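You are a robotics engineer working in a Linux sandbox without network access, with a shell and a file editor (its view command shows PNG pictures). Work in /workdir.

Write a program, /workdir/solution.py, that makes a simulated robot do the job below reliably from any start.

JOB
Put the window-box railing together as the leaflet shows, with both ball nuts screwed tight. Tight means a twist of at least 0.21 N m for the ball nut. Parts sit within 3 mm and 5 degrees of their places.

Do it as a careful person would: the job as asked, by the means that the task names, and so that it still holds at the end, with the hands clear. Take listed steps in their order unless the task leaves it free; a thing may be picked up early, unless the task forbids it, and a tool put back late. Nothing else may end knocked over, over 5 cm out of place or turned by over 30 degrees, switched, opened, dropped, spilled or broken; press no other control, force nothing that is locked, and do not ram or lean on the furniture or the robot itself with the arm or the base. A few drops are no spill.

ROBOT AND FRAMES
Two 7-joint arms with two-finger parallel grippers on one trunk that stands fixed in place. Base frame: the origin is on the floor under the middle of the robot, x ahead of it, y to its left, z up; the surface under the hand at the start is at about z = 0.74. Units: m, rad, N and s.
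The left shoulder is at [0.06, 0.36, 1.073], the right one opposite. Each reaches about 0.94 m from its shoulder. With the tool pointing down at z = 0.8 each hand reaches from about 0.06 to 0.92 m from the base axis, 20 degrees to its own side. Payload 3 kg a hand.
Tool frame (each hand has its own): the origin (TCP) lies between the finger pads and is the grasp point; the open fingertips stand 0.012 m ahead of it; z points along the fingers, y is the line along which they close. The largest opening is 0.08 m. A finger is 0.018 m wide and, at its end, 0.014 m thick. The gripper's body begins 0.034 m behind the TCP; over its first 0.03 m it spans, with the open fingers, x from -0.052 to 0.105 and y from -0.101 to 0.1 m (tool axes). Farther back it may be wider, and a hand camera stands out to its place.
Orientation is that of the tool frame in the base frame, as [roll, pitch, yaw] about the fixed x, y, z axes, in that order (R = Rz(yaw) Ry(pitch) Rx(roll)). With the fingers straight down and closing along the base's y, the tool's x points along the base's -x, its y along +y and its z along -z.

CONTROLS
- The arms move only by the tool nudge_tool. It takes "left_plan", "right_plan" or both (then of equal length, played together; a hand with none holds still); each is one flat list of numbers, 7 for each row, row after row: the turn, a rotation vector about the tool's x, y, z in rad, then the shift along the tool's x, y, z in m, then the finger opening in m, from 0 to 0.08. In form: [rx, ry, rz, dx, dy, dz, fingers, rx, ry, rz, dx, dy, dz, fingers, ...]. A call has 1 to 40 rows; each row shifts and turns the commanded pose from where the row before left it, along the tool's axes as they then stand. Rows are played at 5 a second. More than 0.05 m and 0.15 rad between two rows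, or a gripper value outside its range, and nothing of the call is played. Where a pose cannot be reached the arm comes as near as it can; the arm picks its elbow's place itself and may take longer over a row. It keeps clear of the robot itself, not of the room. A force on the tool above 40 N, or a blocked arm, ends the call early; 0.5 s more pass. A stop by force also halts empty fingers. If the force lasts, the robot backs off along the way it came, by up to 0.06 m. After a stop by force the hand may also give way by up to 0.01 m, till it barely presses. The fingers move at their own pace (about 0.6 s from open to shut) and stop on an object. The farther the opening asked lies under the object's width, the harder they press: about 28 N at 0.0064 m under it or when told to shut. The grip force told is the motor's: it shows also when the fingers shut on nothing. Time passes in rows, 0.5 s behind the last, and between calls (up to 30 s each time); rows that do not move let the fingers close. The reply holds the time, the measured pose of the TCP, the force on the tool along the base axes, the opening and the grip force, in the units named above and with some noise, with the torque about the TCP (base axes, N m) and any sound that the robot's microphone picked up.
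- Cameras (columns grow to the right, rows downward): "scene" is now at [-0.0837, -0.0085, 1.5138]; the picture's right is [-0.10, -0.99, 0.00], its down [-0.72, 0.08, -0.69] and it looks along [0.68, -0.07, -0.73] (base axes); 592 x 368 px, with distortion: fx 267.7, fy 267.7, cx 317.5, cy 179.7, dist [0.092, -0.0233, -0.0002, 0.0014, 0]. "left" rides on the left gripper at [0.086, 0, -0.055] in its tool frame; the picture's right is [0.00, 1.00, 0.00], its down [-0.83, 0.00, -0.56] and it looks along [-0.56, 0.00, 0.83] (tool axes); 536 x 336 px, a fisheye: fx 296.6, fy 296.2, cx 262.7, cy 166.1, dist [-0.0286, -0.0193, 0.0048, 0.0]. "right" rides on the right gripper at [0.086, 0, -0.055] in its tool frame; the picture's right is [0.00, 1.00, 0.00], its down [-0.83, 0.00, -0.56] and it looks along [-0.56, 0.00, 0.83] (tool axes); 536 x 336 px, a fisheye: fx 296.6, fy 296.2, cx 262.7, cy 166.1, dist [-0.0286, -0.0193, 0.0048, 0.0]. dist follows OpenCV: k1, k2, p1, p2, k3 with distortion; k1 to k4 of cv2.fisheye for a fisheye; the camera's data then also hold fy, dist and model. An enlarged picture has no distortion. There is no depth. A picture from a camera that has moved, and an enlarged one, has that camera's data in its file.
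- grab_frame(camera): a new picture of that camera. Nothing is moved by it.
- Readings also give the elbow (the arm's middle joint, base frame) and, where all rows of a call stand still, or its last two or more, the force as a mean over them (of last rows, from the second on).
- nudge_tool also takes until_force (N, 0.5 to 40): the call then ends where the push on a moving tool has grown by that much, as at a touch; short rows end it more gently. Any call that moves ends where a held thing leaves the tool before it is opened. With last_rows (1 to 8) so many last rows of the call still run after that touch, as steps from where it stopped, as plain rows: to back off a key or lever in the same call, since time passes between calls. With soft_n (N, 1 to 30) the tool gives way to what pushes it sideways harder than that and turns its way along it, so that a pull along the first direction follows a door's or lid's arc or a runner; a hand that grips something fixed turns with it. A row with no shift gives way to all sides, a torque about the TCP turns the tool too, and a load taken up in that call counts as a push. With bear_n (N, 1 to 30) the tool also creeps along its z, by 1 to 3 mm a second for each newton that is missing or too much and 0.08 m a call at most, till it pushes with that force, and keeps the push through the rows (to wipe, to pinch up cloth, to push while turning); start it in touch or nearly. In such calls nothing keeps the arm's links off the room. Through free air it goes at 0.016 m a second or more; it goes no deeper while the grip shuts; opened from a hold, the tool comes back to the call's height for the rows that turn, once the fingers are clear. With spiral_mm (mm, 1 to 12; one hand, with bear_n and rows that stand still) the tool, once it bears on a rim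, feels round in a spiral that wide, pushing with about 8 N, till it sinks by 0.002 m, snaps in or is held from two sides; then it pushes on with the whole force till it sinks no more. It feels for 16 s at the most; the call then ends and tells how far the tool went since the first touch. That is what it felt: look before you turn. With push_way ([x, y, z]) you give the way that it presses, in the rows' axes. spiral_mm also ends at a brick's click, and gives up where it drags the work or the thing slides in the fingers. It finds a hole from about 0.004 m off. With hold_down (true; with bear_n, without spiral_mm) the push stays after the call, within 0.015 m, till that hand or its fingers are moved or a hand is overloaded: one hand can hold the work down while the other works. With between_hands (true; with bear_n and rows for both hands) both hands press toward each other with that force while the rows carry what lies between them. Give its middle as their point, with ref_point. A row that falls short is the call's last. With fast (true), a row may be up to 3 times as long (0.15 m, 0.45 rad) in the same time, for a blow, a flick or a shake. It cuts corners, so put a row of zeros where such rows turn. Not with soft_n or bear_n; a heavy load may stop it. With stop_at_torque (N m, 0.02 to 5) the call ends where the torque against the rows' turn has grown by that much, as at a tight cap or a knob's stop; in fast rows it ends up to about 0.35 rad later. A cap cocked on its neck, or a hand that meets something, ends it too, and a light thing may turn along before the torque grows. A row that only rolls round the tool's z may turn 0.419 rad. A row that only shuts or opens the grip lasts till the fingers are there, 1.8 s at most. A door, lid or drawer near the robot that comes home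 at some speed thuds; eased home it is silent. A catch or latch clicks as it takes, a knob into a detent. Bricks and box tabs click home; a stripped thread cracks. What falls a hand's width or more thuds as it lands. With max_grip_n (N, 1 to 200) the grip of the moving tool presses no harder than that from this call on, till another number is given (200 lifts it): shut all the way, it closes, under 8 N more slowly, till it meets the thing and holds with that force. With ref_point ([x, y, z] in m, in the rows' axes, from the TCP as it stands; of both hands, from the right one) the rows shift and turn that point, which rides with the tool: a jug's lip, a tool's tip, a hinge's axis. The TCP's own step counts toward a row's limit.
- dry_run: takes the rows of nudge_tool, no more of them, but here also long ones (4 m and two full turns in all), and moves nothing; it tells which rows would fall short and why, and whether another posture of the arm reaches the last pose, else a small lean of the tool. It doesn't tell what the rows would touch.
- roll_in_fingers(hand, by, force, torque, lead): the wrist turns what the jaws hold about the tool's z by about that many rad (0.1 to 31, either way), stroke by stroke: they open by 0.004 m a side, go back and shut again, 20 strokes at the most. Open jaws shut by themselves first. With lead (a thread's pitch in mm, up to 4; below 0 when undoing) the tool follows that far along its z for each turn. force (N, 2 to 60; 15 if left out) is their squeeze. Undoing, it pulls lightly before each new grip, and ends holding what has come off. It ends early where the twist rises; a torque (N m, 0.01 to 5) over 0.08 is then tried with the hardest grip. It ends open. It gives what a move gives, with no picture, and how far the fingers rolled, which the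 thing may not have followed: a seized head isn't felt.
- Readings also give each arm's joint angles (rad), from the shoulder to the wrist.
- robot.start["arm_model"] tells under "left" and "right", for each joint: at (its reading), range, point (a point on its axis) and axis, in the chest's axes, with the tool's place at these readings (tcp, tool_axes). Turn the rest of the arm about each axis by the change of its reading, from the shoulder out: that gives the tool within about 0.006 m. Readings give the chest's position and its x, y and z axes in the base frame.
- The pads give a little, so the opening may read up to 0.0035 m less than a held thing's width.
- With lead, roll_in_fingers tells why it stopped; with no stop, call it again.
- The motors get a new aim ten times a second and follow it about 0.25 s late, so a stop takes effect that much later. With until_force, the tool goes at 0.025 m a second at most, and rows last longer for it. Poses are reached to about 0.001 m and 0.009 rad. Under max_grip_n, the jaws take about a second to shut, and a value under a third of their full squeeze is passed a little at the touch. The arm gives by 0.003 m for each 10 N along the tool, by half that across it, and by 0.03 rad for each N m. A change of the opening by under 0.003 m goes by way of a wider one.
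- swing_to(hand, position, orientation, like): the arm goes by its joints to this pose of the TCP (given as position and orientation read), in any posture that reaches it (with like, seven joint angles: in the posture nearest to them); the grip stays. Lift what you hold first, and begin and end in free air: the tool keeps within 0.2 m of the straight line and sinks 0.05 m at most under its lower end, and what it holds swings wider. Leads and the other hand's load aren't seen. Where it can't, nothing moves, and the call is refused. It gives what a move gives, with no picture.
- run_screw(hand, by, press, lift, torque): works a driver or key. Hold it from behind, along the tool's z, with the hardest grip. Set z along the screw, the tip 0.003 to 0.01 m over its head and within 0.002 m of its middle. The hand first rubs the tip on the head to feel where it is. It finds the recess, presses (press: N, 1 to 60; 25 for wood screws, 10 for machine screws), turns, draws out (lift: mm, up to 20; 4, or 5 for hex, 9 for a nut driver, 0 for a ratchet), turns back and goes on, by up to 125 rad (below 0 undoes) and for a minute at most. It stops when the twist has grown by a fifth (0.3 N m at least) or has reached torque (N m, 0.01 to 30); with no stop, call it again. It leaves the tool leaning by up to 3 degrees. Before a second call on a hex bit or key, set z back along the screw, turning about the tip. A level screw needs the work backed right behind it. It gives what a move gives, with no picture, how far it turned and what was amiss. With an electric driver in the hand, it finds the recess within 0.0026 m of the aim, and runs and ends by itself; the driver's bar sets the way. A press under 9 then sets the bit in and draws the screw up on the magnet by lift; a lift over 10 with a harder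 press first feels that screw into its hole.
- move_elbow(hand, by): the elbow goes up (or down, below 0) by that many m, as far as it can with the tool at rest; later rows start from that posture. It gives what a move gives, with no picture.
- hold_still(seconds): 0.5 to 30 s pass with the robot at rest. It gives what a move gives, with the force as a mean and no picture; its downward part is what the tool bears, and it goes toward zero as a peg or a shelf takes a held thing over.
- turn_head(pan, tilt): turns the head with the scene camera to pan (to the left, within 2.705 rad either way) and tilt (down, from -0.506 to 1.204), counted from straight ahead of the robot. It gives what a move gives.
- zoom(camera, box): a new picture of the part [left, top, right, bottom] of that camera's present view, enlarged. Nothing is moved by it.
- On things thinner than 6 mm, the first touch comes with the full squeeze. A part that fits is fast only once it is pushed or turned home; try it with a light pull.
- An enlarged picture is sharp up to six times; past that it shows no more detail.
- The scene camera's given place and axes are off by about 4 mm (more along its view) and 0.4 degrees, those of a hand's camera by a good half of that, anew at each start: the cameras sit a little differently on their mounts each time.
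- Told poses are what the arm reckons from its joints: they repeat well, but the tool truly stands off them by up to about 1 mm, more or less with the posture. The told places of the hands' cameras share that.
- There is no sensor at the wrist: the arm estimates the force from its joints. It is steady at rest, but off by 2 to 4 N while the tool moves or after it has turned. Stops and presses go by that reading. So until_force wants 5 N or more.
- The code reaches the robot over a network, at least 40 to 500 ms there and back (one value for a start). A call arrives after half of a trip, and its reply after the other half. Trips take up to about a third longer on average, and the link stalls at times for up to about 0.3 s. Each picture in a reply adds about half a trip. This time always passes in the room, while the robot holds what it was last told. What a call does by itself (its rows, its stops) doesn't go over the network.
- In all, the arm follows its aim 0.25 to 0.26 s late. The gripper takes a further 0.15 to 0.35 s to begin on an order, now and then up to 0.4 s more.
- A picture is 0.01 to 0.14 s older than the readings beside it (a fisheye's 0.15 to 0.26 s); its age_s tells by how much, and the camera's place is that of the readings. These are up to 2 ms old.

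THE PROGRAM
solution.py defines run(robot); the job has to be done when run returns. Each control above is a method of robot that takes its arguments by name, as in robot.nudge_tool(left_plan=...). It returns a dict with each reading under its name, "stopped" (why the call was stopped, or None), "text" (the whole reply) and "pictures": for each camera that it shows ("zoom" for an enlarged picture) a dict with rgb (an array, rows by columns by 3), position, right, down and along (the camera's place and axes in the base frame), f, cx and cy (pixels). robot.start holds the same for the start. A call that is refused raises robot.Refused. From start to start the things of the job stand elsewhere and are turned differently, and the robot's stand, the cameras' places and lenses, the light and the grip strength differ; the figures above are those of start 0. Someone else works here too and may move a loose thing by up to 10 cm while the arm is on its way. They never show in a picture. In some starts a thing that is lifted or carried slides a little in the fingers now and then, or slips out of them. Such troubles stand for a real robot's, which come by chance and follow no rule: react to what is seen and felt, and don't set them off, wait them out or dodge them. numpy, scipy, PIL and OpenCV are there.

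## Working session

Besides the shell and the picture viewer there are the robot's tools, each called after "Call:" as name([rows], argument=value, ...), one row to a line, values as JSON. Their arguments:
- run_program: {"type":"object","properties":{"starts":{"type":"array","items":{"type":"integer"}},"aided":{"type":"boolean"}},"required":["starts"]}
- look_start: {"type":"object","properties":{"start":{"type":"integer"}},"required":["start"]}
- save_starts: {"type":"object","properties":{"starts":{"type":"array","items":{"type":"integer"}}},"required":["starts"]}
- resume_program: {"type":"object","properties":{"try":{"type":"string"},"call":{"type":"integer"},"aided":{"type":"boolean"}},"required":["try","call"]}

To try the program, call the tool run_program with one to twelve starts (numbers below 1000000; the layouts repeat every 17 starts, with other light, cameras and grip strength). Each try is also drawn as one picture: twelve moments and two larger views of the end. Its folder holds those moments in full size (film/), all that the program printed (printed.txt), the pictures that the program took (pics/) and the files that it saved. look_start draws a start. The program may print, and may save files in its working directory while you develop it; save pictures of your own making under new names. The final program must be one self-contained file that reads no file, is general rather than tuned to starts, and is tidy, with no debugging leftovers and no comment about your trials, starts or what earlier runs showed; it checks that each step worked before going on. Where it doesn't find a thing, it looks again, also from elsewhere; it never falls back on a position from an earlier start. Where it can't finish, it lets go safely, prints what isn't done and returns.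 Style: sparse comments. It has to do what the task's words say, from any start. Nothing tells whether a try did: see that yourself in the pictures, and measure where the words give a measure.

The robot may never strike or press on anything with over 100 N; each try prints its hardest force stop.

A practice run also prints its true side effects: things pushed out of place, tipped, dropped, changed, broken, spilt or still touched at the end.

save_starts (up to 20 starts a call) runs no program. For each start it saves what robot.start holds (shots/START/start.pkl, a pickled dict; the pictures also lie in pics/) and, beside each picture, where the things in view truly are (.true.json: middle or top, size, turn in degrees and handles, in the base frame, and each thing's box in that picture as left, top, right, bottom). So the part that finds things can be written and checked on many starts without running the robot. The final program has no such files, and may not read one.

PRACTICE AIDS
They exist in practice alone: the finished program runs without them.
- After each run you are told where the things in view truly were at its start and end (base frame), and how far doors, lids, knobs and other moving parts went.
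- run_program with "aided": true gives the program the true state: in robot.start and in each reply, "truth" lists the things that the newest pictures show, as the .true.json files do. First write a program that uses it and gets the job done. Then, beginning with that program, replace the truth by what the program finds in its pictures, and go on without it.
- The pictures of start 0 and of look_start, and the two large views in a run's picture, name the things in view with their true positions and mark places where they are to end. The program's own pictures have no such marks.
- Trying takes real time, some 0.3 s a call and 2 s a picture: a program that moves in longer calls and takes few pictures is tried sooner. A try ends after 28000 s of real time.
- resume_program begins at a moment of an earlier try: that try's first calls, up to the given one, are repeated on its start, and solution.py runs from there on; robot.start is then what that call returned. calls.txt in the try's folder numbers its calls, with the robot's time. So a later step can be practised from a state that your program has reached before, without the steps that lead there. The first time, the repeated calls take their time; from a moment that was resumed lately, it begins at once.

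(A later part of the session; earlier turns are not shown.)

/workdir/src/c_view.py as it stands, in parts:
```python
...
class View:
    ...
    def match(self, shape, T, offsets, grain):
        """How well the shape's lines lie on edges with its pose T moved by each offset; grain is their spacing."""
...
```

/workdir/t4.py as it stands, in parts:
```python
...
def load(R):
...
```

Call:
run_program(starts=[0,4,5,8,9,12,15,16], aided=true)

```text
start 0: the program ran to its end; ended at 1390 s after 826 calls; force stops 0; side effects: none; picture: runs/020_start0/film.png
truly, at the start (base frame, m): picket middle [0.691, 0.351, 0.848], turned -89.0 degrees; small collar middle [0.803, -0.055, 0.748], turned -117.0 degrees; finial middle [0.673, -0.283, 0.768], turned 143.0 degrees; picket middle [0.743, 0.352, 0.848], turned -89.0 degrees; small collar middle [0.552, -0.198, 0.748], turned 176.0 degrees; finial middle [0.858, 0.002, 0.768], turned -149.0 degrees; picket middle [0.795, 0.352, 0.848], turned -89.0 degrees; small collar middle [0.496, -0.012, 0.748], turned 139.0 degrees; finial middle [0.603, -0.172, 0.768], turned -173.0 degrees; picket middle [0.847, 0.353, 0.848], turned -89.0 degrees; small collar middle [0.727, -0.262, 0.748], turned -31.0 degrees; finial middle [0.591, -0.257, 0.768], turned 1.0 degrees; picket middle [0.899, 0.353, 0.848], turned -89.0 degrees; small collar middle [0.824, 0.086, 0.748], turned 23.0 degrees; finial middle [0.759, -0.323, 0.768], turned 113.0 degrees; top rail middle [0.552, 0.04, 0.747], turned -88.0 degrees
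truly, at the end (base frame, m): picket middle [0.691, 0.351, 0.848], turned -89.0 degrees; small collar middle [0.62, 0.146, 0.748], turned -90.0 degrees; finial middle [0.673, -0.283, 0.768], turned 143.0 degrees; picket middle [0.743, 0.352, 0.848], turned -89.0 degrees; small collar middle [0.552, -0.198, 0.748], turned 176.0 degrees; finial middle [0.545, 0.32, 0.768], turned 151.0 degrees; picket middle [0.795, 0.352, 0.848], turned -89.0 degrees; small collar middle [0.496, -0.012, 0.748], turned 139.0 degrees; finial middle [0.603, -0.172, 0.768], turned -173.0 degrees; picket middle [0.692, -0.062, 0.852], turned -90.0 degrees; small collar middle [0.727, -0.262, 0.748], turned -31.0 degrees; finial middle [0.591, -0.257, 0.768], turned 1.0 degrees; picket middle [0.899, 0.353, 0.848], turned -89.0 degrees; small collar middle [0.495, 0.145, 0.748], turned 0.0 degrees; finial middle [0.759, -0.323, 0.768], turned 113.0 degrees; top rail middle [0.552, 0.04, 0.747], turned -88.0 degrees
#191 trouble: a picket is not where it was
#253 trouble: a picket is not where it was
#272 trouble: a picket is not where it was
#366 trouble: a picket is not where it was
#377 trouble: a picket is not where it was
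#388 trouble: a picket is not where it was
#399 trouble: a picket is not where it was
#410 trouble: a picket is not where it was
#427 trouble: a picket is not where it was
#480 trouble: a picket is not where it was
#499 trouble: a picket is not where it was
#595 trouble: a picket is not where it was
#665 trouble: a picket is not where it was
#717 trouble: a picket is not where it was
#726 trouble: a picket is not where it was
#735 trouble: a picket is not where it was
#744 trouble: a picket is not where it was
#753 trouble: a picket is not where it was
#762 trouble: a picket is not where it was
#771 trouble: a picket is not where it was
#780 trouble: a picket is not where it was
#789 trouble: a picket is not where it was
#798 trouble: a picket is not where it was
#807 trouble: a picket is not where it was
#816 trouble: a picket is not where it was
#825 trouble: a picket is not where it was
Stopped: a picket is not where it was
Not done: 4 x picket not fitted; 5 x picket collar not fitted; 1 x rail not fitted; 2 x ball nut not fitted; 5 x finial not fitted
carry:finial carry:picket collar carry:picket collar carry:ball nut calls 826 pictures 304 sim 1390.4 real 1735 cpu 403

start 4: the program ran to its end; ended at 575 s after 361 calls; force stops 0; side effects: none; picture: runs/020_start4/film.png
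truly, at the start (base frame, m): picket middle [0.5, 0.368, 0.848], turned -61.0 degrees; small collar middle [0.441, -0.194, 0.748], turned 179.0 degrees; finial middle [0.798, -0.338, 0.768], turned 144.0 degrees; picket middle [0.546, 0.393, 0.848], turned -61.0 degrees; small collar middle [0.472, -0.132, 0.748], turned -123.0 degrees; finial middle [0.538, -0.135, 0.768], turned 46.0 degrees; picket middle [0.591, 0.418, 0.848], turned -61.0 degrees; small collar middle [0.598, -0.16, 0.748], turned 31.0 degrees; finial middle [0.685, -0.411, 0.768], turned 20.0 degrees; picket middle [0.637, 0.443, 0.848], turned -61.0 degrees; small collar middle [0.551, -0.452, 0.748], turned 72.0 degrees; finial middle [0.791, -0.179, 0.768], turned -148.0 degrees; picket middle [0.683, 0.468, 0.848], turned -61.0 degrees; small collar middle [0.478, -0.307, 0.748], turned -101.0 degrees; finial middle [0.539, 0.075, 0.768], turned -19.0 degrees; top rail middle [0.495, 0.1, 0.747], turned -90.0 degrees
truly, at the end (base frame, m): picket middle [0.5, 0.368, 0.848], turned -61.0 degrees; small collar middle [0.441, -0.194, 0.748], turned 179.0 degrees; finial middle [0.798, -0.338, 0.768], turned 144.0 degrees; picket middle [0.546, 0.393, 0.848], turned -61.0 degrees; small collar middle [0.472, -0.132, 0.748], turned -123.0 degrees; finial middle [0.538, -0.135, 0.768], turned 46.0 degrees; picket middle [0.591, 0.418, 0.848], turned -61.0 degrees; small collar middle [0.598, -0.16, 0.748], turned 31.0 degrees; finial middle [0.685, -0.411, 0.768], turned 20.0 degrees; picket middle [0.64, 0.044, 0.851], turned -90.0 degrees; small collar middle [0.551, -0.452, 0.748], turned 72.0 degrees; finial middle [0.568, 0.195, 0.768], turned 0.0 degrees; picket middle [0.64,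 -0.012, 0.851], turned -90.0 degrees; small collar middle [0.478, -0.307, 0.748], turned -101.0 degrees; finial middle [0.539, 0.075, 0.768], turned -19.0 degrees; top rail middle [0.495, 0.1, 0.747], turned -90.0 degrees
#210 trouble: a picket is not where it was
#216 trouble: a picket is not where it was
#222 trouble: a picket is not where it was
#228 trouble: a picket is not where it was
#234 trouble: a picket is not where it was
#240 trouble: a picket is not where it was
#246 trouble: a picket is not where it was
#252 trouble: a picket is not where it was
#258 trouble: a picket is not where it was
#264 trouble: a picket is not where it was
#270 trouble: a picket is not where it was
#276 trouble: a picket is not where it was
#282 trouble: a picket is not where it was
#288 trouble: a picket is not where it was
#294 trouble: a picket is not where it was
#300 trouble: a picket is not where it was
#306 trouble: a picket is not where it was
#312 trouble: a picket is not where it was
#318 trouble: a picket is not where it was
#324 trouble: a picket is not where it was
#330 trouble: a picket is not where it was
#336 trouble: a picket is not where it was
#342 trouble: a picket is not where it was
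#348 trouble: a picket is not where it was
#354 trouble: a picket is not where it was
#360 trouble: a picket is not where it was
Stopped: a picket is not where it was
Not done: 3 x picket not fitted; 5 x picket collar not fitted; 1 x rail not fitted; 2 x ball nut not fitted; 5 x finial not fitted
carry:post collar carry:finial carry:ball nut calls 361 pictures 85 sim 574.6 real 734 cpu 93

start 5: the program did not end by itself; ended at 517 s after 294 calls; force stops 0; side effects: none; picture: runs/020_start5/film.png
truly, at the start (base frame, m): picket middle [0.508, 0.367, 0.848], turned -102.0 degrees; small collar middle [0.493, -0.04, 0.748], turned -131.0 degrees; finial middle [0.575, -0.371, 0.768], turned 178.0 degrees; picket middle [0.559, 0.356, 0.848], turned -102.0 degrees; small collar middle [0.789, -0.207, 0.748], turned 43.0 degrees; finial middle [0.81, -0.435, 0.768], turned 94.0 degrees; picket middle [0.61, 0.344, 0.848], turned -102.0 degrees; small collar middle [0.826, -0.083, 0.748], turned -172.0 degrees; finial middle [0.483, -0.184, 0.768], turned -166.0 degrees; picket middle [0.66, 0.333, 0.848], turned -102.0 degrees; small collar middle [0.49, -0.119, 0.748], turned 46.0 degrees; finial middle [0.565, -0.485, 0.768], turned 164.0 degrees; picket middle [0.711, 0.322, 0.848], turned -102.0 degrees; small collar middle [0.66, -0.435, 0.748], turned 105.0 degrees; finial middle [0.794, 0.012, 0.768], turned 93.0 degrees; top rail middle [0.545, 0.0, 0.747], turned -90.0 degrees
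truly, at the end (base frame, m): picket middle [0.508, 0.367, 0.848], turned -102.0 degrees; small collar middle [0.493, -0.04, 0.748], turned -131.0 degrees; finial middle [0.575, -0.371, 0.768], turned 178.0 degrees; picket middle [0.559, 0.356, 0.848], turned -102.0 degrees; small collar middle [0.495, 0.235, 0.748], turned -1.0 degrees; finial middle [0.81, -0.435, 0.768], turned 94.0 degrees; picket middle [0.61, 0.344, 0.848], turned -102.0 degrees; small collar middle [0.747, -0.088, 0.748], turned -172.0 degrees; finial middle [0.483, -0.184, 0.768], turned -166.0 degrees; picket middle [0.66, 0.333, 0.848], turned -102.0 degrees; small collar middle [0.49, -0.119, 0.748], turned 46.0 degrees; finial middle [0.565, -0.485, 0.768], turned 164.0 degrees; picket middle [0.711, 0.322, 0.848], turned -102.0 degrees; small collar middle [0.66, -0.435, 0.748], turned 105.0 degrees; finial middle [0.62, 0.096, 0.768], turned 90.0 degrees; top rail middle [0.545, 0.0, 0.747], turned -90.0 degrees
#151 trouble: there is no free way for the arm
#156 trouble: a picket collar is not where it was
#195 trouble: a picket is not where it was
#213 trouble: a picket is not where it was
#231 trouble: a picket is not where it was
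#249 trouble: a picket is not where it was
#270 trouble: a picket is not where it was
#288 trouble: a picket is not where it was

start 8: the program ran to its end; ended at 667 s after 450 calls; force stops 0; side effects: none; picture: runs/020_start8/film.png
truly, at the start (base frame, m): picket middle [0.615, 0.232, 0.848], turned -88.0 degrees; small collar middle [0.715, -0.474, 0.748], turned 98.0 degrees; finial middle [0.438, -0.457, 0.768], turned 153.0 degrees; picket middle [0.667, 0.234, 0.848], turned -88.0 degrees; small collar middle [0.661, -0.502, 0.748], turned -77.0 degrees; finial middle [0.445, -0.234, 0.768], turned -22.0 degrees; picket middle [0.719, 0.235, 0.848], turned -88.0 degrees; small collar middle [0.43, -0.059, 0.748], turned -154.0 degrees; finial middle [0.848, -0.142, 0.768], turned 127.0 degrees; picket middle [0.771, 0.237, 0.848], turned -88.0 degrees; small collar middle [0.684, -0.547, 0.748], turned 97.0 degrees; finial middle [0.444, -0.355, 0.768], turned 46.0 degrees; picket middle [0.823, 0.238, 0.848], turned -88.0 degrees; small collar middle [0.781, -0.448, 0.748], turned 34.0 degrees; finial middle [0.746, -0.128, 0.768], turned 4.0 degrees; top rail middle [0.5, -0.04, 0.747], turned -88.0 degrees
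truly, at the end (base frame, m): picket middle [0.64, -0.212, 0.851], turned 90.0 degrees; small collar middle [0.715, -0.474, 0.748], turned 98.0 degrees; finial middle [0.438, -0.457, 0.768], turned 153.0 degrees; picket middle [0.667, 0.234, 0.848], turned -88.0 degrees; small collar middle [0.661, -0.502, 0.748], turned -77.0 degrees; finial middle [0.445, -0.234, 0.768], turned -22.0 degrees; picket middle [0.719, 0.235, 0.848], turned -88.0 degrees; small collar middle [0.43, -0.059, 0.748], turned -154.0 degrees; finial middle [0.495, 0.242, 0.768], turned 180.0 degrees; picket middle [0.638, -0.1, 0.852], turned -90.0 degrees; small collar middle [0.684, -0.547, 0.748], turned 97.0 degrees; finial middle [0.444, -0.355, 0.768], turned 46.0 degrees; picket middle [0.64, -0.156, 0.851], turned -90.0 degrees; small collar middle [0.781, -0.448, 0.748], turned 34.0 degrees; finial middle [0.571, -0.146, 0.768], turned 0.0 degrees; top rail middle [0.5, -0.04, 0.747], turned -88.0 degrees
#224 trouble: a picket is not where it was
#233 trouble: a picket is not where it was
#242 trouble: a picket is not where it was
#251 trouble: a picket is not where it was
#260 trouble: a picket is not where it was
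#269 trouble: a picket is not where it was
#278 trouble: a picket is not where it was
#287 trouble: a picket is not where it was
#296 trouble: a picket is not where it was
#305 trouble: a picket is not where it was
#314 trouble: a picket is not where it was
#323 trouble: a picket is not where it was
#332 trouble: a picket is not where it was
#341 trouble: a picket is not where it was
#350 trouble: a picket is not where it was
#359 trouble: a picket is not where it was
#368 trouble: a picket is not where it was
#377 trouble: a picket is not where it was
#386 trouble: a picket is not where it was
#395 trouble: a picket is not where it was
#404 trouble: a picket is not where it was
#413 trouble: a picket is not where it was
#422 trouble: a picket is not where it was
#431 trouble: a picket is not where it was
#440 trouble: a picket is not where it was
#449 trouble: a picket is not where it was
Stopped: a picket is not where it was
Not done: 2 x picket not fitted; 5 x picket collar not fitted; 1 x rail not fitted; 2 x ball nut not fitted; 5 x finial not fitted
carry:finial carry:finial calls 450 pictures 114 sim 667.1 real 850 cpu 154

start 9: the program ran to its end; ended at 1158 s after 725 calls; force stops 0; side effects: none; picture: runs/020_start9/film.png
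truly, at the start (base frame, m): picket middle [0.511, 0.34, 0.848], turned -98.0 degrees; small collar middle [0.741, 0.038, 0.748], turned 35.0 degrees; finial middle [0.506, -0.315, 0.768], turned 20.0 degrees; picket middle [0.562, 0.333, 0.848], turned -98.0 degrees; small collar middle [0.698, -0.247, 0.748], turned -107.0 degrees; finial middle [0.648, -0.296, 0.768], turned 174.0 degrees; picket middle [0.614, 0.325, 0.848], turned -98.0 degrees; small collar middle [0.582, -0.401, 0.748], turned -1.0 degrees; finial middle [0.435, -0.002, 0.768], turned 85.0 degrees; picket middle [0.665, 0.317, 0.848], turned -98.0 degrees; small collar middle [0.457, -0.253, 0.748], turned -69.0 degrees; finial middle [0.748, -0.247, 0.768], turned 178.0 degrees; picket middle [0.717, 0.31, 0.848], turned -98.0 degrees; small collar middle [0.795, 0.042, 0.748], turned 54.0 degrees; finial middle [0.772, -0.442, 0.768], turned -63.0 degrees; top rail middle [0.498, -0.007, 0.747], turned 85.0 degrees
truly, at the end (base frame, m): picket middle [0.511, 0.34, 0.848], turned -98.0 degrees; small collar middle [0.546, -0.115, 0.748], turned 180.0 degrees; finial middle [0.506, -0.315, 0.768], turned 20.0 degrees; picket middle [0.562, 0.333, 0.848], turned -98.0 degrees; small collar middle [0.444, 0.236, 0.748], turned 180.0 degrees; finial middle [0.648, -0.296, 0.768], turned 174.0 degrees; picket middle [0.614, 0.325, 0.848], turned -98.0 degrees; small collar middle [0.582, -0.401, 0.748], turned -1.0 degrees; finial middle [0.435, -0.002, 0.768], turned 85.0 degrees; picket middle [0.665, 0.317, 0.848], turned -98.0 degrees; small collar middle [0.457, -0.253, 0.748], turned -69.0 degrees; finial middle [0.445, 0.128, 0.768], turned 0.0 degrees; picket middle [0.717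, 0.31, 0.848], turned -98.0 degrees; small collar middle [0.57, 0.095, 0.748], turned 90.0 degrees; finial middle [0.772, -0.442, 0.768], turned -63.0 degrees; top rail middle [0.498, -0.007, 0.747], turned 85.0 degrees
#199 trouble: a picket is not where it was
#220 trouble: a picket is not where it was
#241 trouble: a picket is not where it was
#262 trouble: a picket is not where it was
#283 trouble: a picket is not where it was
#304 trouble: a picket is not where it was
#325 trouble: a picket is not where it was
#346 trouble: a picket is not where it was
#367 trouble: a picket is not where it was
#388 trouble: a picket is not where it was
#409 trouble: a picket is not where it was
#430 trouble: a picket is not where it was
#451 trouble: a picket is not where it was
#472 trouble: a picket is not where it was
#493 trouble: a picket is not where it was
#514 trouble: a picket is not where it was
#535 trouble: a picket is not where it was
#556 trouble: a picket is not where it was
#577 trouble: a picket is not where it was
#598 trouble: a picket is not where it was
#619 trouble: a picket is not where it was
#640 trouble: a picket is not where it was
#661 trouble: a picket is not where it was
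#682 trouble: a picket is not where it was
#703 trouble: a picket is not where it was
#724 trouble: a picket is not where it was
Stopped: a picket is not where it was
Not done: 5 x picket not fitted; 5 x picket collar not fitted; 1 x rail not fitted; 2 x ball nut not fitted; 5 x finial not fitted
carry:post collar carry:picket collar carry:finial carry:picket collar carry:picket collar calls 725 pictures 208 sim 1158.4 real 1417 cpu 319

start 12: the program ran to its end; ended at 1293 s after 709 calls; force stops 0; side effects: none; picture: runs/020_start12/film.png
truly, at the start (base frame, m): picket middle [0.67, 0.296, 0.848], turned -110.0 degrees; small collar middle [0.485, -0.064, 0.748], turned 11.0 degrees; finial middle [0.82, -0.256, 0.768], turned 62.0 degrees; picket middle [0.719, 0.279, 0.848], turned -110.0 degrees; small collar middle [0.862, -0.402, 0.748], turned 58.0 degrees; finial middle [0.542, -0.53, 0.768], turned 87.0 degrees; picket middle [0.768, 0.261, 0.848], turned -110.0 degrees; small collar middle [0.758, -0.49, 0.748], turned 86.0 degrees; finial middle [0.58, -0.268, 0.768], turned -115.0 degrees; picket middle [0.817, 0.243, 0.848], turned -110.0 degrees; small collar middle [0.792, -0.052, 0.748], turned -92.0 degrees; finial middle [0.533, -0.274, 0.768], turned 52.0 degrees; picket middle [0.865, 0.225, 0.848], turned -110.0 degrees; small collar middle [0.86, 0.006, 0.748], turned 48.0 degrees; finial middle [0.641, -0.309, 0.768], turned -78.0 degrees; top rail middle [0.547, -0.042, 0.747], turned -91.0 degrees
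truly, at the end (base frame, m): picket middle [0.67, 0.296, 0.848], turned -110.0 degrees; small collar middle [0.485, -0.064, 0.748], turned 11.0 degrees; finial middle [0.494, 0.08, 0.768], turned 180.0 degrees; picket middle [0.719, 0.279, 0.848], turned -110.0 degrees; small collar middle [0.862, -0.402, 0.748], turned 58.0 degrees; finial middle [0.542, -0.53, 0.768], turned 87.0 degrees; picket middle [0.768, 0.261, 0.848], turned -110.0 degrees; small collar middle [0.758, -0.49, 0.748], turned 86.0 degrees; finial middle [0.58, -0.268, 0.768], turned -115.0 degrees; picket middle [0.817, 0.243, 0.848], turned -110.0 degrees; small collar middle [0.544, 0.22, 0.748], turned -180.0 degrees; finial middle [0.533, -0.274, 0.768], turned 52.0 degrees; picket middle [0.866, 0.225, 0.848], turned -110.0 degrees; small collar middle [0.838, 0.157, 0.748], turned 164.0 degrees; finial middle [0.641, -0.309, 0.768], turned -78.0 degrees; top rail middle [0.547, -0.042, 0.747], turned -91.0 degrees
#191 trouble: there is no free way for the arm
#196 trouble: a picket collar is not where it was
#225 trouble: a picket is not where it was
#246 trouble: a picket is not where it was
#267 trouble: a picket is not where it was
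#288 trouble: a picket is not where it was
#309 trouble: a picket is not where it was
#330 trouble: a picket is not where it was
#351 trouble: a picket is not where it was
#372 trouble: a picket is not where it was
#393 trouble: a picket is not where it was
#414 trouble: a picket is not where it was
#435 trouble: a picket is not where it was
#456 trouble: a picket is not where it was
#477 trouble: a picket is not where it was
#498 trouble: a picket is not where it was
#519 trouble: a picket is not where it was
#540 trouble: a picket is not where it was
#561 trouble: a picket is not where it was
#582 trouble: a picket is not where it was
#603 trouble: a picket is not where it was
#624 trouble: a picket is not where it was
#645 trouble: a picket is not where it was
#666 trouble: a picket is not where it was
#687 trouble: a picket is not where it was
#708 trouble: a picket is not where it was
Stopped: a picket is not where it was
Not done: 5 x picket not fitted; 5 x picket collar not fitted; 1 x rail not fitted; 2 x ball nut not fitted; 5 x finial not fitted
carry:post collar carry:picket collar carry:finial carry:picket collar carry:picket collar calls 709 pictures 203 sim 1293.0 real 1476 cpu 288

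start 15: the program ran to its end; ended at 263 s after 141 calls; force stops 0; side effects: none; picture: runs/020_start15/film.png
truly, at the start (base frame, m): picket middle [0.587, 0.311, 0.848], turned -91.0 degrees; small collar middle [0.579, -0.421, 0.748], turned 86.0 degrees; finial middle [0.768, -0.257, 0.768], turned -69.0 degrees; picket middle [0.639, 0.31, 0.848], turned -91.0 degrees; small collar middle [0.629, -0.234, 0.748], turned -93.0 degrees; finial middle [0.582, -0.289, 0.768], turned 179.0 degrees; picket middle [0.691, 0.309, 0.848], turned -91.0 degrees; small collar middle [0.742, -0.362, 0.748], turned -19.0 degrees; finial middle [0.487, -0.213, 0.768], turned -153.0 degrees; picket middle [0.743, 0.309, 0.848], turned -91.0 degrees; small collar middle [0.865, -0.38, 0.748], turned -109.0 degrees; finial middle [0.833, -0.041, 0.768], turned -32.0 degrees; picket middle [0.795, 0.308, 0.848], turned -91.0 degrees; small collar middle [0.791, -0.176, 0.748], turned -162.0 degrees; finial middle [0.732, -0.446, 0.768], turned 118.0 degrees; top rail middle [0.534, 0.051, 0.747], turned -96.0 degrees
truly, at the end (base frame, m): picket middle [0.587, 0.311, 0.848], turned -91.0 degrees; small collar middle [0.579, -0.421, 0.748], turned 86.0 degrees; finial middle [0.768, -0.257, 0.768], turned -69.0 degrees; picket middle [0.639, 0.31, 0.848], turned -91.0 degrees; small collar middle [0.629, -0.234, 0.748], turned -93.0 degrees; finial middle [0.582, -0.289, 0.768], turned 179.0 degrees; picket middle [0.691, 0.309, 0.848], turned -91.0 degrees; small collar middle [0.742, -0.362, 0.748], turned -19.0 degrees; finial middle [0.487, -0.213, 0.768], turned -153.0 degrees; picket middle [0.743, 0.309, 0.848], turned -91.0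 degrees; small collar middle [0.865, -0.38, 0.748], turned -109.0 degrees; finial middle [0.833, -0.041, 0.768], turned -32.0 degrees; picket middle [0.795, 0.308, 0.848], turned -91.0 degrees; small collar middle [0.605, -0.477, 0.748], turned -168.0 degrees; finial middle [0.732, -0.446, 0.768], turned 118.0 degrees; top rail middle [0.534, 0.051, 0.747], turned -96.0 degrees
#138 trouble: there is no free way for the arm
#140 trouble: there is no free way for the arm
#140 trouble: there is no free way for the arm
#140 trouble: there is no free way for the arm
#140 trouble: there is no free way for the arm
#140 trouble: there is no free way for the arm
#140 trouble: there is no free way for the arm
#140 trouble: there is no free way for the arm
#140 trouble: there is no free way for the arm
#140 trouble: there is no free way for the arm
#140 trouble: there is no free way for the arm
#140 trouble: there is no free way for the arm
#140 trouble: there is no free way for the arm
#140 trouble: there is no free way for the arm
#140 trouble: there is no free way for the arm
#140 trouble: there is no free way for the arm
#140 trouble: there is no free way for the arm
#140 trouble: there is no free way for the arm
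#140 trouble: there is no free way for the arm
#140 trouble: there is no free way for the arm
#140 trouble: there is no free way for the arm
#140 trouble: there is no free way for the arm
#140 trouble: there is no free way for the arm
#140 trouble: there is no free way for the arm
#140 trouble: there is no free way for the arm
#140 trouble: there is no free way for the arm
Stopped: there is no free way for the arm
Not done: 5 x picket not fitted; 5 x picket collar not fitted; 1 x rail not fitted; 2 x ball nut not fitted; 5 x finial not fitted
carry:picket collar carry:finial carry:finial carry:finial carry:finial carry:finial carry:finial carry:finial carry:finial carry:finial carry:finial carry:finial carry:finial carry:finial carry:finial carry:finial carry:finial carry:finial carry:finial carry:finial carry:finial carry:finial carry:finial carry:finial carry:finial carry:finial calls 141 pictures 26 sim 263.0 real 424 cpu 132

start 16: the program ran to its end; ended at 1009 s after 999 calls; force stops 0; side effects: none; picture: runs/020_start16/film.png
truly, at the start (base frame, m): picket middle [0.464, 0.446, 0.848], turned -85.0 degrees; small collar middle [0.656, -0.323, 0.748], turned 152.0 degrees; finial middle [0.646, -0.381, 0.768], turned 8.0 degrees; picket middle [0.516, 0.451, 0.848], turned -85.0 degrees; small collar middle [0.48, 0.079, 0.748], turned 21.0 degrees; finial middle [0.385, -0.396, 0.768], turned 160.0 degrees; picket middle [0.568, 0.455, 0.848], turned -85.0 degrees; small collar middle [0.422, -0.156, 0.748], turned -35.0 degrees; finial middle [0.665, -0.206, 0.768], turned 95.0 degrees; picket middle [0.62, 0.46, 0.848], turned -85.0 degrees; small collar middle [0.474, -0.144, 0.748], turned -72.0 degrees; finial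 middle [0.728, 0.021, 0.768], turned -94.0 degrees; picket middle [0.671, 0.464, 0.848], turned -85.0 degrees; small collar middle [0.752, -0.083, 0.748], turned -141.0 degrees; finial middle [0.633, -0.159, 0.768], turned -150.0 degrees; top rail middle [0.424, 0.167, 0.747], turned -93.0 degrees
truly, at the end (base frame, m): picket middle [0.464, 0.446, 0.848], turned -85.0 degrees; small collar middle [0.656, -0.323, 0.748], turned 152.0 degrees; finial middle [0.646, -0.381, 0.768], turned 8.0 degrees; picket middle [0.516, 0.451, 0.848], turned -85.0 degrees; small collar middle [0.48, 0.079, 0.748], turned 21.0 degrees; finial middle [0.385, -0.396, 0.768], turned 160.0 degrees; picket middle [0.568, 0.455, 0.848], turned -85.0 degrees; small collar middle [0.422, -0.156, 0.748], turned -35.0 degrees; finial middle [0.665, -0.206, 0.768], turned 95.0 degrees; picket middle [0.62, 0.46, 0.848], turned -85.0 degrees; small collar middle [0.474, -0.144, 0.748], turned -72.0 degrees; finial middle [0.728, 0.021, 0.768], turned -94.0 degrees; picket middle [0.671, 0.464, 0.848], turned -85.0 degrees; small collar middle [0.752, -0.083, 0.748], turned -141.0 degrees; finial middle [0.633, -0.159, 0.768], turned -150.0 degrees; top rail middle [0.424, 0.167, 0.747], turned -93.0 degrees
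#124 trouble: there is no free way for the arm
#132 trouble: a post collar slipped out of the fingers
#172 trouble: a post collar slipped out of the fingers
#206 trouble: a post collar slipped out of the fingers
#267 trouble: there is no free way for the arm
#301 trouble: there is no free way for the arm
#336 trouble: there is no free way for the arm
#344 trouble: a post collar slipped out of the fingers
#378 trouble: a post collar slipped out of the fingers
#439 trouble: there is no free way for the arm
#476 trouble: there is no free way for the arm
#483 trouble: a post collar slipped out of the fingers
#545 trouble: there is no free way for the arm
#581 trouble: there is no free way for the arm
#616 trouble: there is no free way for the arm
#651 trouble: there is no free way for the arm
#686 trouble: there is no free way for the arm
#720 trouble: there is no free way for the arm
#754 trouble: there is no free way for the arm
#789 trouble: there is no free way for the arm
#824 trouble: there is no free way for the arm
#859 trouble: there is no free way for the arm
#893 trouble: there is no free way for the arm
#927 trouble: there is no free way for the arm
#962 trouble: there is no free way for the arm
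#998 trouble: there is no free way for the arm
Stopped: there is no free way for the arm
Not done: 1 x post collar not fitted; 5 x picket not fitted; 5 x picket collar not fitted; 1 x rail not fitted; 2 x ball nut not fitted; 5 x finial not fitted
put_back:post collar put_back:post collar put_back:post collar put_back:post collar put_back:post collar put_back:post collar put_back:post collar put_back:post collar put_back:post collar put_back:post collar put_back:post collar put_back:post collar put_back:post collar put_back:post collar put_back:post collar put_back:post collar put_back:post collar put_back:post collar put_back:post collar put_back:post collar calls 999 pictures 126 sim 1008.8 real 1349 cpu 171
```

```bash
cd /workdir; grep -h "aim picket d" runs/020_*/log.txt | awk '{print $(NF-2), $NF}' | sort | uniq -c | sort -k1nr | head -12; echo; grep -h "fit v" runs/020_*/log.txt | grep -v "aim picket d" | sed -E 's/.*fit v[0-9]+_[a-z_<>]+ ([a-z_]+) ([a-z ]+) d\[.*\] s ([0-9.]+)( like ([-0-9.]+))?/\1_\2|\3\/\5/' | awk -F'|' '{a[$1]=a[$1]" "$2} END {for (k in a) print k, substr(a[k],1,330)}' | sort
```

```text
     69 1.00 0.00
     17 0.99 0.00
     16 0.96 0.00
     15 0.97 0.00
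     13 0.98 0.00
      1 0.32 0.66
      1 0.52 0.73
      1 0.82 0.58
      1 0.84 0.88
      1 0.90 0.94
      1 0.91 0.00
      1 0.92 0.00

measure_picket  0.46/0.68 0.79/0.72 0.86/0.71 0.89/0.70 0.88/0.70 0.90/0.68 0.89/0.73 0.90/0.77 0.87/0.77 0.88/0.71 0.87/0.86 0.89/0.87 0.90/0.66 0.90/0.75 0.91/0.62 0.91/0.70
measure_post collar  0.82/0.83 0.62/0.84 0.90/0.24 0.90/0.24 0.87/0.81 0.83/0.81 0.85/0.21 0.86/0.21 0.84/0.72 0.84/0.73 0.86/0.26 0.87/0.27 0.81/0.72 0.82/0.72 0.84/0.61 0.84/0.61 0.50/0.75 0.70/0.77 0.27/0.51 0.89/0.68 0.90/0.15 0.90/0.15 0.67/0.48 0.84/0.49 0.88/0.07 0.64/0.07 0.90/0.00 0.68/0.00 0.86/0.42 0.72/0.42
point_picket_picket  0.45/0.03 0.43/0.03 0.44/0.86 0.44/0.86 0.46/0.88 0.45/0.87 0.44/0.76 0.45/0.75 0.46/0.49 0.45/0.46 0.52/0.69 0.48/0.67 0.54/0.64 0.53/0.67 0.63/0.27 0.61/0.28 0.59/0.30 0.59/0.31 0.47/0.05 0.49/0.06 0.27/0.30 0.27/0.30 0.44/0.87 0.45/0.87 0.46/0.88 0.45/0.88 0.46/0.52 0.45/0.49 0.43/0.72 0.46/0.72 0.51/0.70 0.49/0.68 0.43/0.41
seated_picket  0.86/0.78 0.87/0.87 0.96/0.88 0.87/0.81 0.97/0.85 0.95/0.82
seated_post collar  0.79/0.00 0.84/0.00 0.79/0.00 0.79/0.00 0.62/0.00 0.84/0.00 0.87/0.00 0.82/0.00 0.70/0.00 0.75/0.00 0.85/0.00 0.73/0.00 0.93/0.00 0.94/0.00 0.86/0.00
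settle_ball nut  0.88/0.98 0.72/0.98
settle_finial  0.80/0.96 0.81/0.94 0.70/0.89 0.24/0.58 0.82/0.87 0.33/0.56 0.84/0.87 0.24/0.55 0.77/0.91 0.86/0.95 0.86/0.94 0.79/0.92 0.97/0.87
settle_picket collar  0.97/0.81 0.94/0.79 0.95/0.76 0.94/0.84 0.46/0.01 0.49/0.72 0.43/0.76 0.78/0.87 0.91/0.79 0.91/0.80 0.50/0.55 0.42/0.77 0.90/0.80 0.59/0.45 0.39/0.78 0.84/0.80 0.45/0.55 0.41/0.77 0.99/0.79 0.15/0.00 0.96/0.78 0.43/0.46 0.47/0.76 1.00/0.81 0.90/0.80 0.92/0.92 0.99/0.86
settle_post collar  0.89/0.57 0.80/0.60 0.88/0.56 0.87/0.82 0.87/0.54 0.92/0.56 0.75/0.53 0.83/0.58 0.72/0.49 0.76/0.50 0.66/0.22 0.40/0.25 0.49/0.20 0.48/0.18 0.69/0.75 0.36/0.36 0.51/0.74 0.73/0.49 0.68/0.19 0.40/0.12 0.47/0.21 0.38/0.19 0.76/0.76 0.38/0.22 0.66/0.74 0.74/0.49 0.54/0.24 0.56/0.10 0.45/0.26 0.49/0.21 0.78/0.74 0.39/0.34 0.68/0.72
sight_base  0.81/ 0.82/ 0.75/ 0.76/ 0.77/ 0.81/ 0.75/ 0.79/ 0.86/ 0.85/ 0.87/ 0.80/ 0.75/ 0.64/ 0.92/ 0.71/ 0.77/ 0.68/ 0.88/ 0.66/ 0.70/ 0.75/ 0.68/
```

```bash
cd /workdir && for n in 5 15 16; do echo == $n; grep -B7 -m1 "^TROUBLE there is no" runs/020_start$n/log.txt | cut -c1-230; done; echo; grep -B5 -m2 "^TROUBLE a post collar slipped" runs/020_start16/log.txt | cut -c1-200
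```

```text
== 5
  #145 swing_to REFUSED it found no way there; nothing moved
  #146 swing_to REFUSED it found no way there; nothing moved
  #147 swing_to REFUSED it found no way there; nothing moved
  #148 swing_to REFUSED it found no way there; nothing moved
  #149 swing_to REFUSED it found no way there; nothing moved
  #150 swing_to REFUSED it found no way there; nothing moved
  #151 swing_to REFUSED it found no way there; nothing moved
TROUBLE there is no free way for the arm
== 15
  #132 swing_to REFUSED it found no way there; nothing moved
  #133 swing_to REFUSED it found no way there; nothing moved
  #134 swing_to REFUSED it found no way there; nothing moved
  #135 swing_to REFUSED it found no way there; nothing moved
  #136 swing_to REFUSED it found no way there; nothing moved
  #137 swing_to REFUSED it found no way there; nothing moved
  #138 swing_to REFUSED it found no way there; nothing moved
TROUBLE there is no free way for the arm
== 16
  #119 152.3 swing r   p[0.6639, -0.26, 1.0001] w0.0384 F[1.0, -0.4, -1.4] M[-0.2, 0.24, 0.22] q[0.0, 2.0, 0.4, 0.9, 1.6] 
  #120 153.8 nudge r 5  p[0.664, -0.2606, 0.796] w0.0384 F[0.1, 0.7, -1.3] M[0.03, 0.24, 0.19] q[0.1, 2.0, 0.5, 0.5, 1.4] 
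  #121 154.6 nudge r 1  p[0.6634, -0.2594, 0.7949] w0.0384 F[0.2, 0.9, -2.0] M[0.04, 0.2, 0.25] q[0.1, 2.0, 0.5, 0.5, 1.4] 
  #122 157.3 nudge r 9 {'until_force': 7} p[0.664, -0.2603, 0.7554] w0.0384 F[-0.8, -1.4, 0.5] M[0.1, -0.25, -0.04] q[0.1, 2.0, 0.6, 0.4, 1.4] ["stopped in row 9 (right hand): the force on the tool changed by as much as was asked;
     STOPPED stopped in row 9 (right hand): the force on the tool changed by as much as was asked; the commanded pose now lies on the row's line, as far along as the tool got
  #123 158.7 nudge r 2 {'max_grip_n': 200} p[0.664, -0.2603, 0.7554] w0.0496 F[-1.1, -1.1, 0.7] M[0.13, -0.24, -0.04] q[0.1, 2.0, 0.6, 0.4, 1.4] 
  #124 159.6 nudge r 2  p[0.66, -0.276, 0.8071] w0.0496 F[0.5, -0.6, 0.2] M[0.15, -0.1, -0.14] q[0.1, 2.0, 0.5, 0.5, 1.4] 
TROUBLE there is no free way for the arm

  #128 164.7 nudge r 7  p[0.6614, -0.275, 0.8038] w0.0586 F[-0.5, -1.9, 0.0] M[0.09, -0.16, -0.16] q[0.1, 2.0, 0.5, 0.5, 1.4] 
  #129 167.3 nudge r 3 {'until_force': 8} p[0.6642, -0.2587, 0.7557] w0.0586 F[0.0, -0.2, 0.5] M[-0.19, -0.19, 0.18] q[0.1, 2.0, 0.5, 0.4, 1.4] 
  #130 168.0 nudge r 1 {'until_force': 8} p[0.6639, -0.26, 0.7568] w0.0586 F[-0.8, 0.4, -1.0] M[0.03, 0.01, -0.09] q[0.1, 2.0, 0.5, 0.4, 1.4] 
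  #131 169.4 nudge r 2 {'max_grip_n': 200} p[0.6639, -0.26, 0.7567] w0.0384 F[-0.6, 0.5, -0.6] M[0.07, 0.05, -0.09] q[0.1, 2.0, 0.5, 0.4, 1.4] 
  #132 170.5 nudge r 2  p[0.6649, -0.2598, 0.7744] w0.0205 F[1.7, 1.1, 2.8] M[-0.07, 0.42, -0.26] q[0.1, 2.0, 0.5, 0.5, 1.4] 
TROUBLE a post collar slipped out of the fingers
--
  #168 224.2 nudge r 1  p[0.6846, -0.2615, 1.0397] w0.0384 F[-0.4, -0.7, -2.8] M[0.19, 0.02, 0.12] q[-0.0, 1.9, 0.4, 1.0, 1.7] 
  #169 swing_to REFUSED it found no way there; nothing moved
  #170 225.2 nudge r 1  p[0.6848, -0.2617, 1.0819] w0.0384 F[0.0, 0.3, -1.6] M[0.17, 0.12, -0.17] q[-0.0, 1.8, 0.3, 1.1, 1.7] 
  #171 swing_to REFUSED it found no way there; nothing moved
  #172 226.3 nudge r 2  p[0.685, -0.2617, 1.1289] w0.0285 F[1.2, -0.1, -1.3] M[0.12, 0.17, 0.0] q[-0.0, 1.7, 0.3, 1.2, 1.7] ['heard: thud']
TROUBLE a post collar slipped out of the fingers
```

```bash
cd /workdir && cat > lg.py <<'EOF'
import sys, re
f, a, b = sys.argv[1], int(sys.argv[2]), int(sys.argv[3]); n = 0; ref = 0
for l in open(f'/workdir/runs/{f}/log.txt'):
    m = re.match(r'  #(\d+)', l)
    if m: n = int(m.group(1))
    if a <= n <= b:
        if 'REFUSED' in l:
            ref += 1
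            if ref > 1: continue
        elif m and 'nudge' not in l: ref = 0
        if l.startswith(('     STOPPED', 'STATE')) or (l.startswith('     truth') and 't' not in sys.argv[4:]): continue
        if m and 'q' in sys.argv[4:] and not ('stopped' in l or 'heard' in l or 'REFUSED' in l): continue
        l = re.sub(r' M\[.*?\]', '', l) if 'm' not in sys.argv[4:] else l
        l = re.sub(r"stopped in row (\d+) \(\w+ hand\): (.{25}).*", r'STOP\1 \2', l).replace("'until_force': ", 'uf').replace("'max_grip_n': ", 'g').replace(', ', ',').replace('nudge ', '').replace('np.float64', '')
        print(re.sub(r' +', ' ', l.strip())[:190])
EOF
python3 lg.py 020_start16 75 118 | grep -v "^#1[01][0-9] .* r [12] p" | head -40; echo; python3 lg.py 020_start5 128 146 | head -20; echo;  python3 lg.py 020_start15 112 125 | head
```

```text
#75 106.6 r 1 p[0.5906,-0.0738,0.9864] w0.0387 F[-0.5,-1.1,0.6] q[-0.0,1.9,-0.1,1.0,-1.0]
fit v021_sight measure post collar d[0.7,0.6,-1.0,14.5,0.9,-1.5] s 0.81 like 0.72
fit v021_sight measure post collar d[0.7,-0.8,0.5,-29.6,0.8,-1.7] s 0.82 like 0.72
fit v021_sight sight base d[-0.9,-0.8,-0.0,-0.0,-0.0,-4.5] s 0.85
#78 108.7 r 1 p[0.5889,-0.0751,0.9662] w0.0387 F[-1.0,0.5,0.9] q[-0.0,1.9,-0.2,1.0,-1.0]
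#79 109.4 r 1 p[0.5899,-0.0753,0.9644] w0.0387 F[-0.9,-0.1,0.2] q[-0.0,1.9,-0.2,1.0,-1.0]
#80 112.0 r 10 {uf10} p[0.5901,-0.075,0.9192] w0.0387 F[-0.7,3.2,0.1] q[-0.0,1.9,-0.2,0.9,-0.9]
lower
#81 113.4 r 2 {g5} p[0.59,-0.0749,0.9191] w0.039 F[-0.3,2.8,0.0] q[-0.0,1.9,-0.2,0.9,-0.9]
#82 119.5 r 28 p[0.5897,-0.0685,0.9066] w0.039 F[0.6,-1.1,-1.1] q[-0.2,1.3,-0.7,1.8,-0.7]
#83 123.3 r 8 {uf12,g10} p[0.5907,-0.0682,0.8265] w0.039 F[0.7,-1.5,1.6] q[-0.2,1.2,-0.6,1.8,-0.7]
#84 124.5 r 2 {g200} p[0.5905,-0.0673,0.8264] w0.0499 F[0.3,1.3,1.2] q[-0.2,1.2,-0.6,1.8,-0.7]
#85 125.4 r 2 p[0.5905,-0.0167,0.8464] w0.0499 F[1.5,1.4,0.8] q[-0.2,0.9,-0.6,1.9,-0.7]
seated post collar -0.175
fit v022_seated seated post collar d[0.0,0.4,-0.5,-0.0,-0.0,-2.3] s 0.87 like 0.00
-> post collar [ 0.5911 -0.0746 0.7943] yaw 0 tilt 0
advance post collar 0.175
take post collar [ 0.664 -0.2583 0.7493] yaw 78 tilt 0 right cost 1.08 open 0.059 hand yaw 78 z [ 0.06 0.29 -0.96] > yaw 0 z [ 0.3 0. -0.96] at [0.59 0.275 0.945]
#88 128.8 r 5 p[0.5906,-0.0162,1.0398] w0.0499 F[-0.1,0.0,1.1] q[-0.2,1.0,-0.7,2.1,-0.9]
#89 132.8 swing r p[0.6494,-0.3272,1.0401] w0.0499 F[-4.5,2.4,-2.6] q[-0.0,2.0,0.4,1.0,1.6]
#90 133.8 r 2 p[0.65,-0.327,0.9796] w0.0499 F[-4.4,1.1,-2.2] q[-0.0,2.1,0.4,0.8,1.5]
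fit v023_aim settle post collar d[-0.3,0.1,-0.0,-0.0,-0.0,7.3] s 0.72 like 0.49
#93 136.9 r 7 p[0.6597,-0.2727,0.8046] w0.0589 F[-4.7,1.7,-1.2] q[0.1,2.0,0.5,0.5,1.4]
#94 139.5 r 3 {uf8} p[0.6629,-0.2594,0.7555] w0.0589 F[-0.2,-0.6,-0.7] q[0.1,2.0,0.5,0.4,1.4]
#95 141.0 r 2 {g200} p[0.663,-0.2597,0.7555] w0.0384 F[0.0,0.0,-0.7] q[0.1,2.0,0.5,0.4,1.4]
#96 142.0 r 2 p[0.6627,-0.26,0.7709] w0.0384 F[0.7,0.0,-1.3] q[0.1,2.0,0.5,0.5,1.4]
insert
#97 143.8 r 6 p[0.6623,-0.2599,0.9993] w0.0384 F[0.5,-0.4,-1.3] q[0.0,2.0,0.4,0.9,1.6]
#98 swing_to REFUSED it found no way there; nothing moved
#99 144.6 r 1 p[0.6628,-0.2594,1.0399] w0.0384 F[0.3,-0.6,-2.6] q[0.0,2.0,0.4,1.0,1.7]
put_back
set_down

#128 208.8 r 2 {g200} p[0.8243,-0.0813,0.757] w0.0356 F[1.9,0.5,-1.7] q[-0.0,1.0,-0.7,0.8,-1.6]
#129 209.8 r 2 p[0.8244,-0.0814,0.7722] w0.0356 F[1.7,0.8,-2.3] q[-0.0,1.0,-0.7,0.8,-1.6]
set_down
#130 211.7 r 6 p[0.8247,-0.0829,0.9987] w0.0356 F[0.8,1.9,-2.3] q[0.0,1.1,-0.6,1.0,-1.8]
#131 swing_to REFUSED it found no way there; nothing moved
#132 212.7 r 1 p[0.8252,-0.0828,1.0404] w0.0356 F[0.9,-0.4,-2.3] q[0.0,1.1,-0.6,1.1,-1.8]
#134 213.6 r 1 p[0.8244,-0.0832,1.0798] w0.0356 F[0.7,0.1,-1.8] q[0.0,1.0,-0.6,1.2,-1.9]
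#136 214.8 r 2 p[0.8245,-0.0827,1.1303] w0.0356 F[1.3,1.6,-2.6] q[0.1,0.8,-0.5,1.3,-1.9]
#138 216.0 r 2 p[0.801,-0.0641,1.18] w0.0356 F[0.5,0.0,-2.6] q[0.1,0.7,-0.5,1.4,-2.0]
#140 217.1 r 2 p[0.7724,-0.0754,1.2299] w0.0356 F[1.9,1.5,-3.7] q[0.1,0.9,-0.5,1.4,-2.0]
#142 218.3 r 2 p[0.7453,-0.0866,1.2802] w0.0356 F[0.6,-0.2,-1.5] q[0.1,0.9,-0.5,1.5,-2.0]

#114 208.3 r 6 p[0.7999,-0.2033,0.8] w0.0358 F[0.2,-1.9,-4.1] q[0.1,1.0,0.5,1.2,1.1]
#115 211.0 r 3 {uf8} p[0.7915,-0.1794,0.7575] w0.0358 F[-0.8,-1.4,1.2] q[0.1,1.0,0.5,1.1,1.1]
#116 212.4 r 2 {g200} p[0.7914,-0.1797,0.7573] w0.0254 F[-1.0,-1.0,1.4] q[0.1,1.0,0.5,1.1,1.1]
#117 213.3 r 1 p[0.7905,-0.1795,0.7715] w0.0254 F[0.1,0.7,0.6] q[0.1,1.0,0.5,1.1,1.1]
set_down
#118 215.4 r 6 p[0.7908,-0.1794,0.9997] w0.0254 F[-0.4,0.2,-0.7] q[0.1,1.0,0.5,1.4,1.3]
#119 swing_to REFUSED it found no way there; nothing moved
#120 216.8 r 1 p[0.7905,-0.1798,1.0413] w0.0254 F[0.1,-0.9,-1.1] q[0.1,1.0,0.5,1.5,1.3]
#122 218.1 r 1 p[0.7905,-0.1796,1.0791] w0.0254 F[-0.6,-0.5,0.1] q[0.1,0.9,0.5,1.6,1.4]
#124 219.4 r 2 p[0.7752,-0.1835,1.1299] w0.0254 F[0.1,1.1,-0.8] q[0.1,0.8,0.5,1.6,1.4]
```

```bash
cd /workdir && grep -E "^take|TROUBLE a post|^put_back|-> 0" runs/020_start16/log.txt | cut -c1-175 | head -24; python3 -c "
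import pickle
s=pickle.load(open('shots/0/start.pkl','rb')); print(s['arm_model']['right']['range'], s['arm_model']['left']['range'])"
```

```text
take post collar [ 0.4154 -0.0854  0.7493] yaw 12 tilt 0 right cost 0.91 open 0.059 hand yaw -78 z [ 0.03 -0.15 -0.99] > yaw -90 z [ 0.   -0.15 -0.99] at [ 0.591 -0.075  0.945
take post collar [ 0.664  -0.2583  0.7493] yaw 78 tilt 0 right cost 1.08 open 0.059 hand yaw 78 z [ 0.06  0.29 -0.96] > yaw 0 z [ 0.3   0.   -0.96] at [0.59  0.275 0.945]
put_back
take post collar [ 0.6643 -0.2587  0.7493] yaw 168 tilt 0 right cost 1.08 open 0.059 hand yaw 78 z [ 0.06  0.29 -0.95] > yaw 0 z [ 0.3   0.   -0.96] at [0.59  0.275 0.945]
TROUBLE a post collar slipped out of the fingers
   -> 0.27 post collar [ 0.6863 -0.2623  0.7594] yaw 78 tilt 90 [ 0.98 -0.2   0.  ]
   -> 0.7 finial [ 0.6652 -0.2073  0.7677] yaw 5 tilt 0 [-0. -0.  1.]
   -> 0.19 post collar [ 0.6843 -0.2589  0.7594] yaw -100 tilt 90 [-0.99  0.17 -0.  ]
   -> 0.17 post collar [ 0.6864 -0.2623  0.7594] yaw -12 tilt 90 [-0.2  -0.98  0.  ]
   -> 0 post collar [ 0.6856 -0.2619  0.7493] yaw 78 tilt 0 [-0. -0.  1.]
   -> 0.16 post collar [ 0.6859 -0.261   0.7594] yaw 165 tilt 90 [ 0.26  0.97 -0.  ]
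   -> 0.69 post collar [ 0.6845 -0.2623  0.7493] yaw 79 tilt 0 [ 0. -0.  1.]
take post collar [ 0.6845 -0.2623  0.7493] yaw 79 tilt 0 right cost 1.08 open 0.059 hand yaw 79 z [ 0.06  0.29 -0.96] > yaw 0 z [ 0.3   0.   -0.96] at [0.59  0.275 0.945]
TROUBLE a post collar slipped out of the fingers
   -> 0.23 post collar [ 0.6888 -0.2615  0.7594] yaw 78 tilt 90 [ 0.98 -0.2   0.  ]
   -> 0.82 finial [ 0.6656 -0.207   0.7678] yaw 5 tilt 0 [ 0. -0.  1.]
   -> 0.09 post collar [ 0.6865 -0.2638  0.7594] yaw 85 tilt 90 [ 1.   -0.09  0.  ]
   -> 0.18 post collar [ 0.6863 -0.2599  0.7594] yaw 168 tilt 90 [ 0.21  0.98 -0.  ]
   -> 0 post collar [ 0.6868 -0.2611  0.7493] yaw 78 tilt 0 [-0. -0.  1.]
   -> 0.14 post collar [ 0.6869 -0.2598  0.7594] yaw 167 tilt 90 [ 0.22  0.97 -0.  ]
   -> 0.76 post collar [ 0.6861 -0.2612  0.7493] yaw -11 tilt 0 [-0. -0.  1.]
take post collar [ 0.6861 -0.2612  0.7493] yaw -11 tilt 0 right cost 1.08 open 0.059 hand yaw 79 z [ 0.06  0.29 -0.96] > yaw 0 z [ 0.3   0.   -0.96] at [0.59  0.275 0.945]
TROUBLE a post collar slipped out of the fingers
   -> 0.23 post collar [ 0.6772 -0.2763  0.7594] yaw -96 tilt 90 [-0.99  0.11 -0.  ]
[[-2.86234, 2.86234], [-1.72788, 1.72788], [-2.86234, 2.86234], [0.10472, 3.03687], [-2.86234, 2.86234], [-0.57596, 3.12414], [-3.64774, 2.07694]] [[-2.86234, 2.86234], [-1.72788, 1.72788], [-2.86234, 2.86234], [0.10472, 3.03687], [-2.86234, 2.86234], [-0.57596, 3.12414], [-3.64774, 2.07694]]
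```

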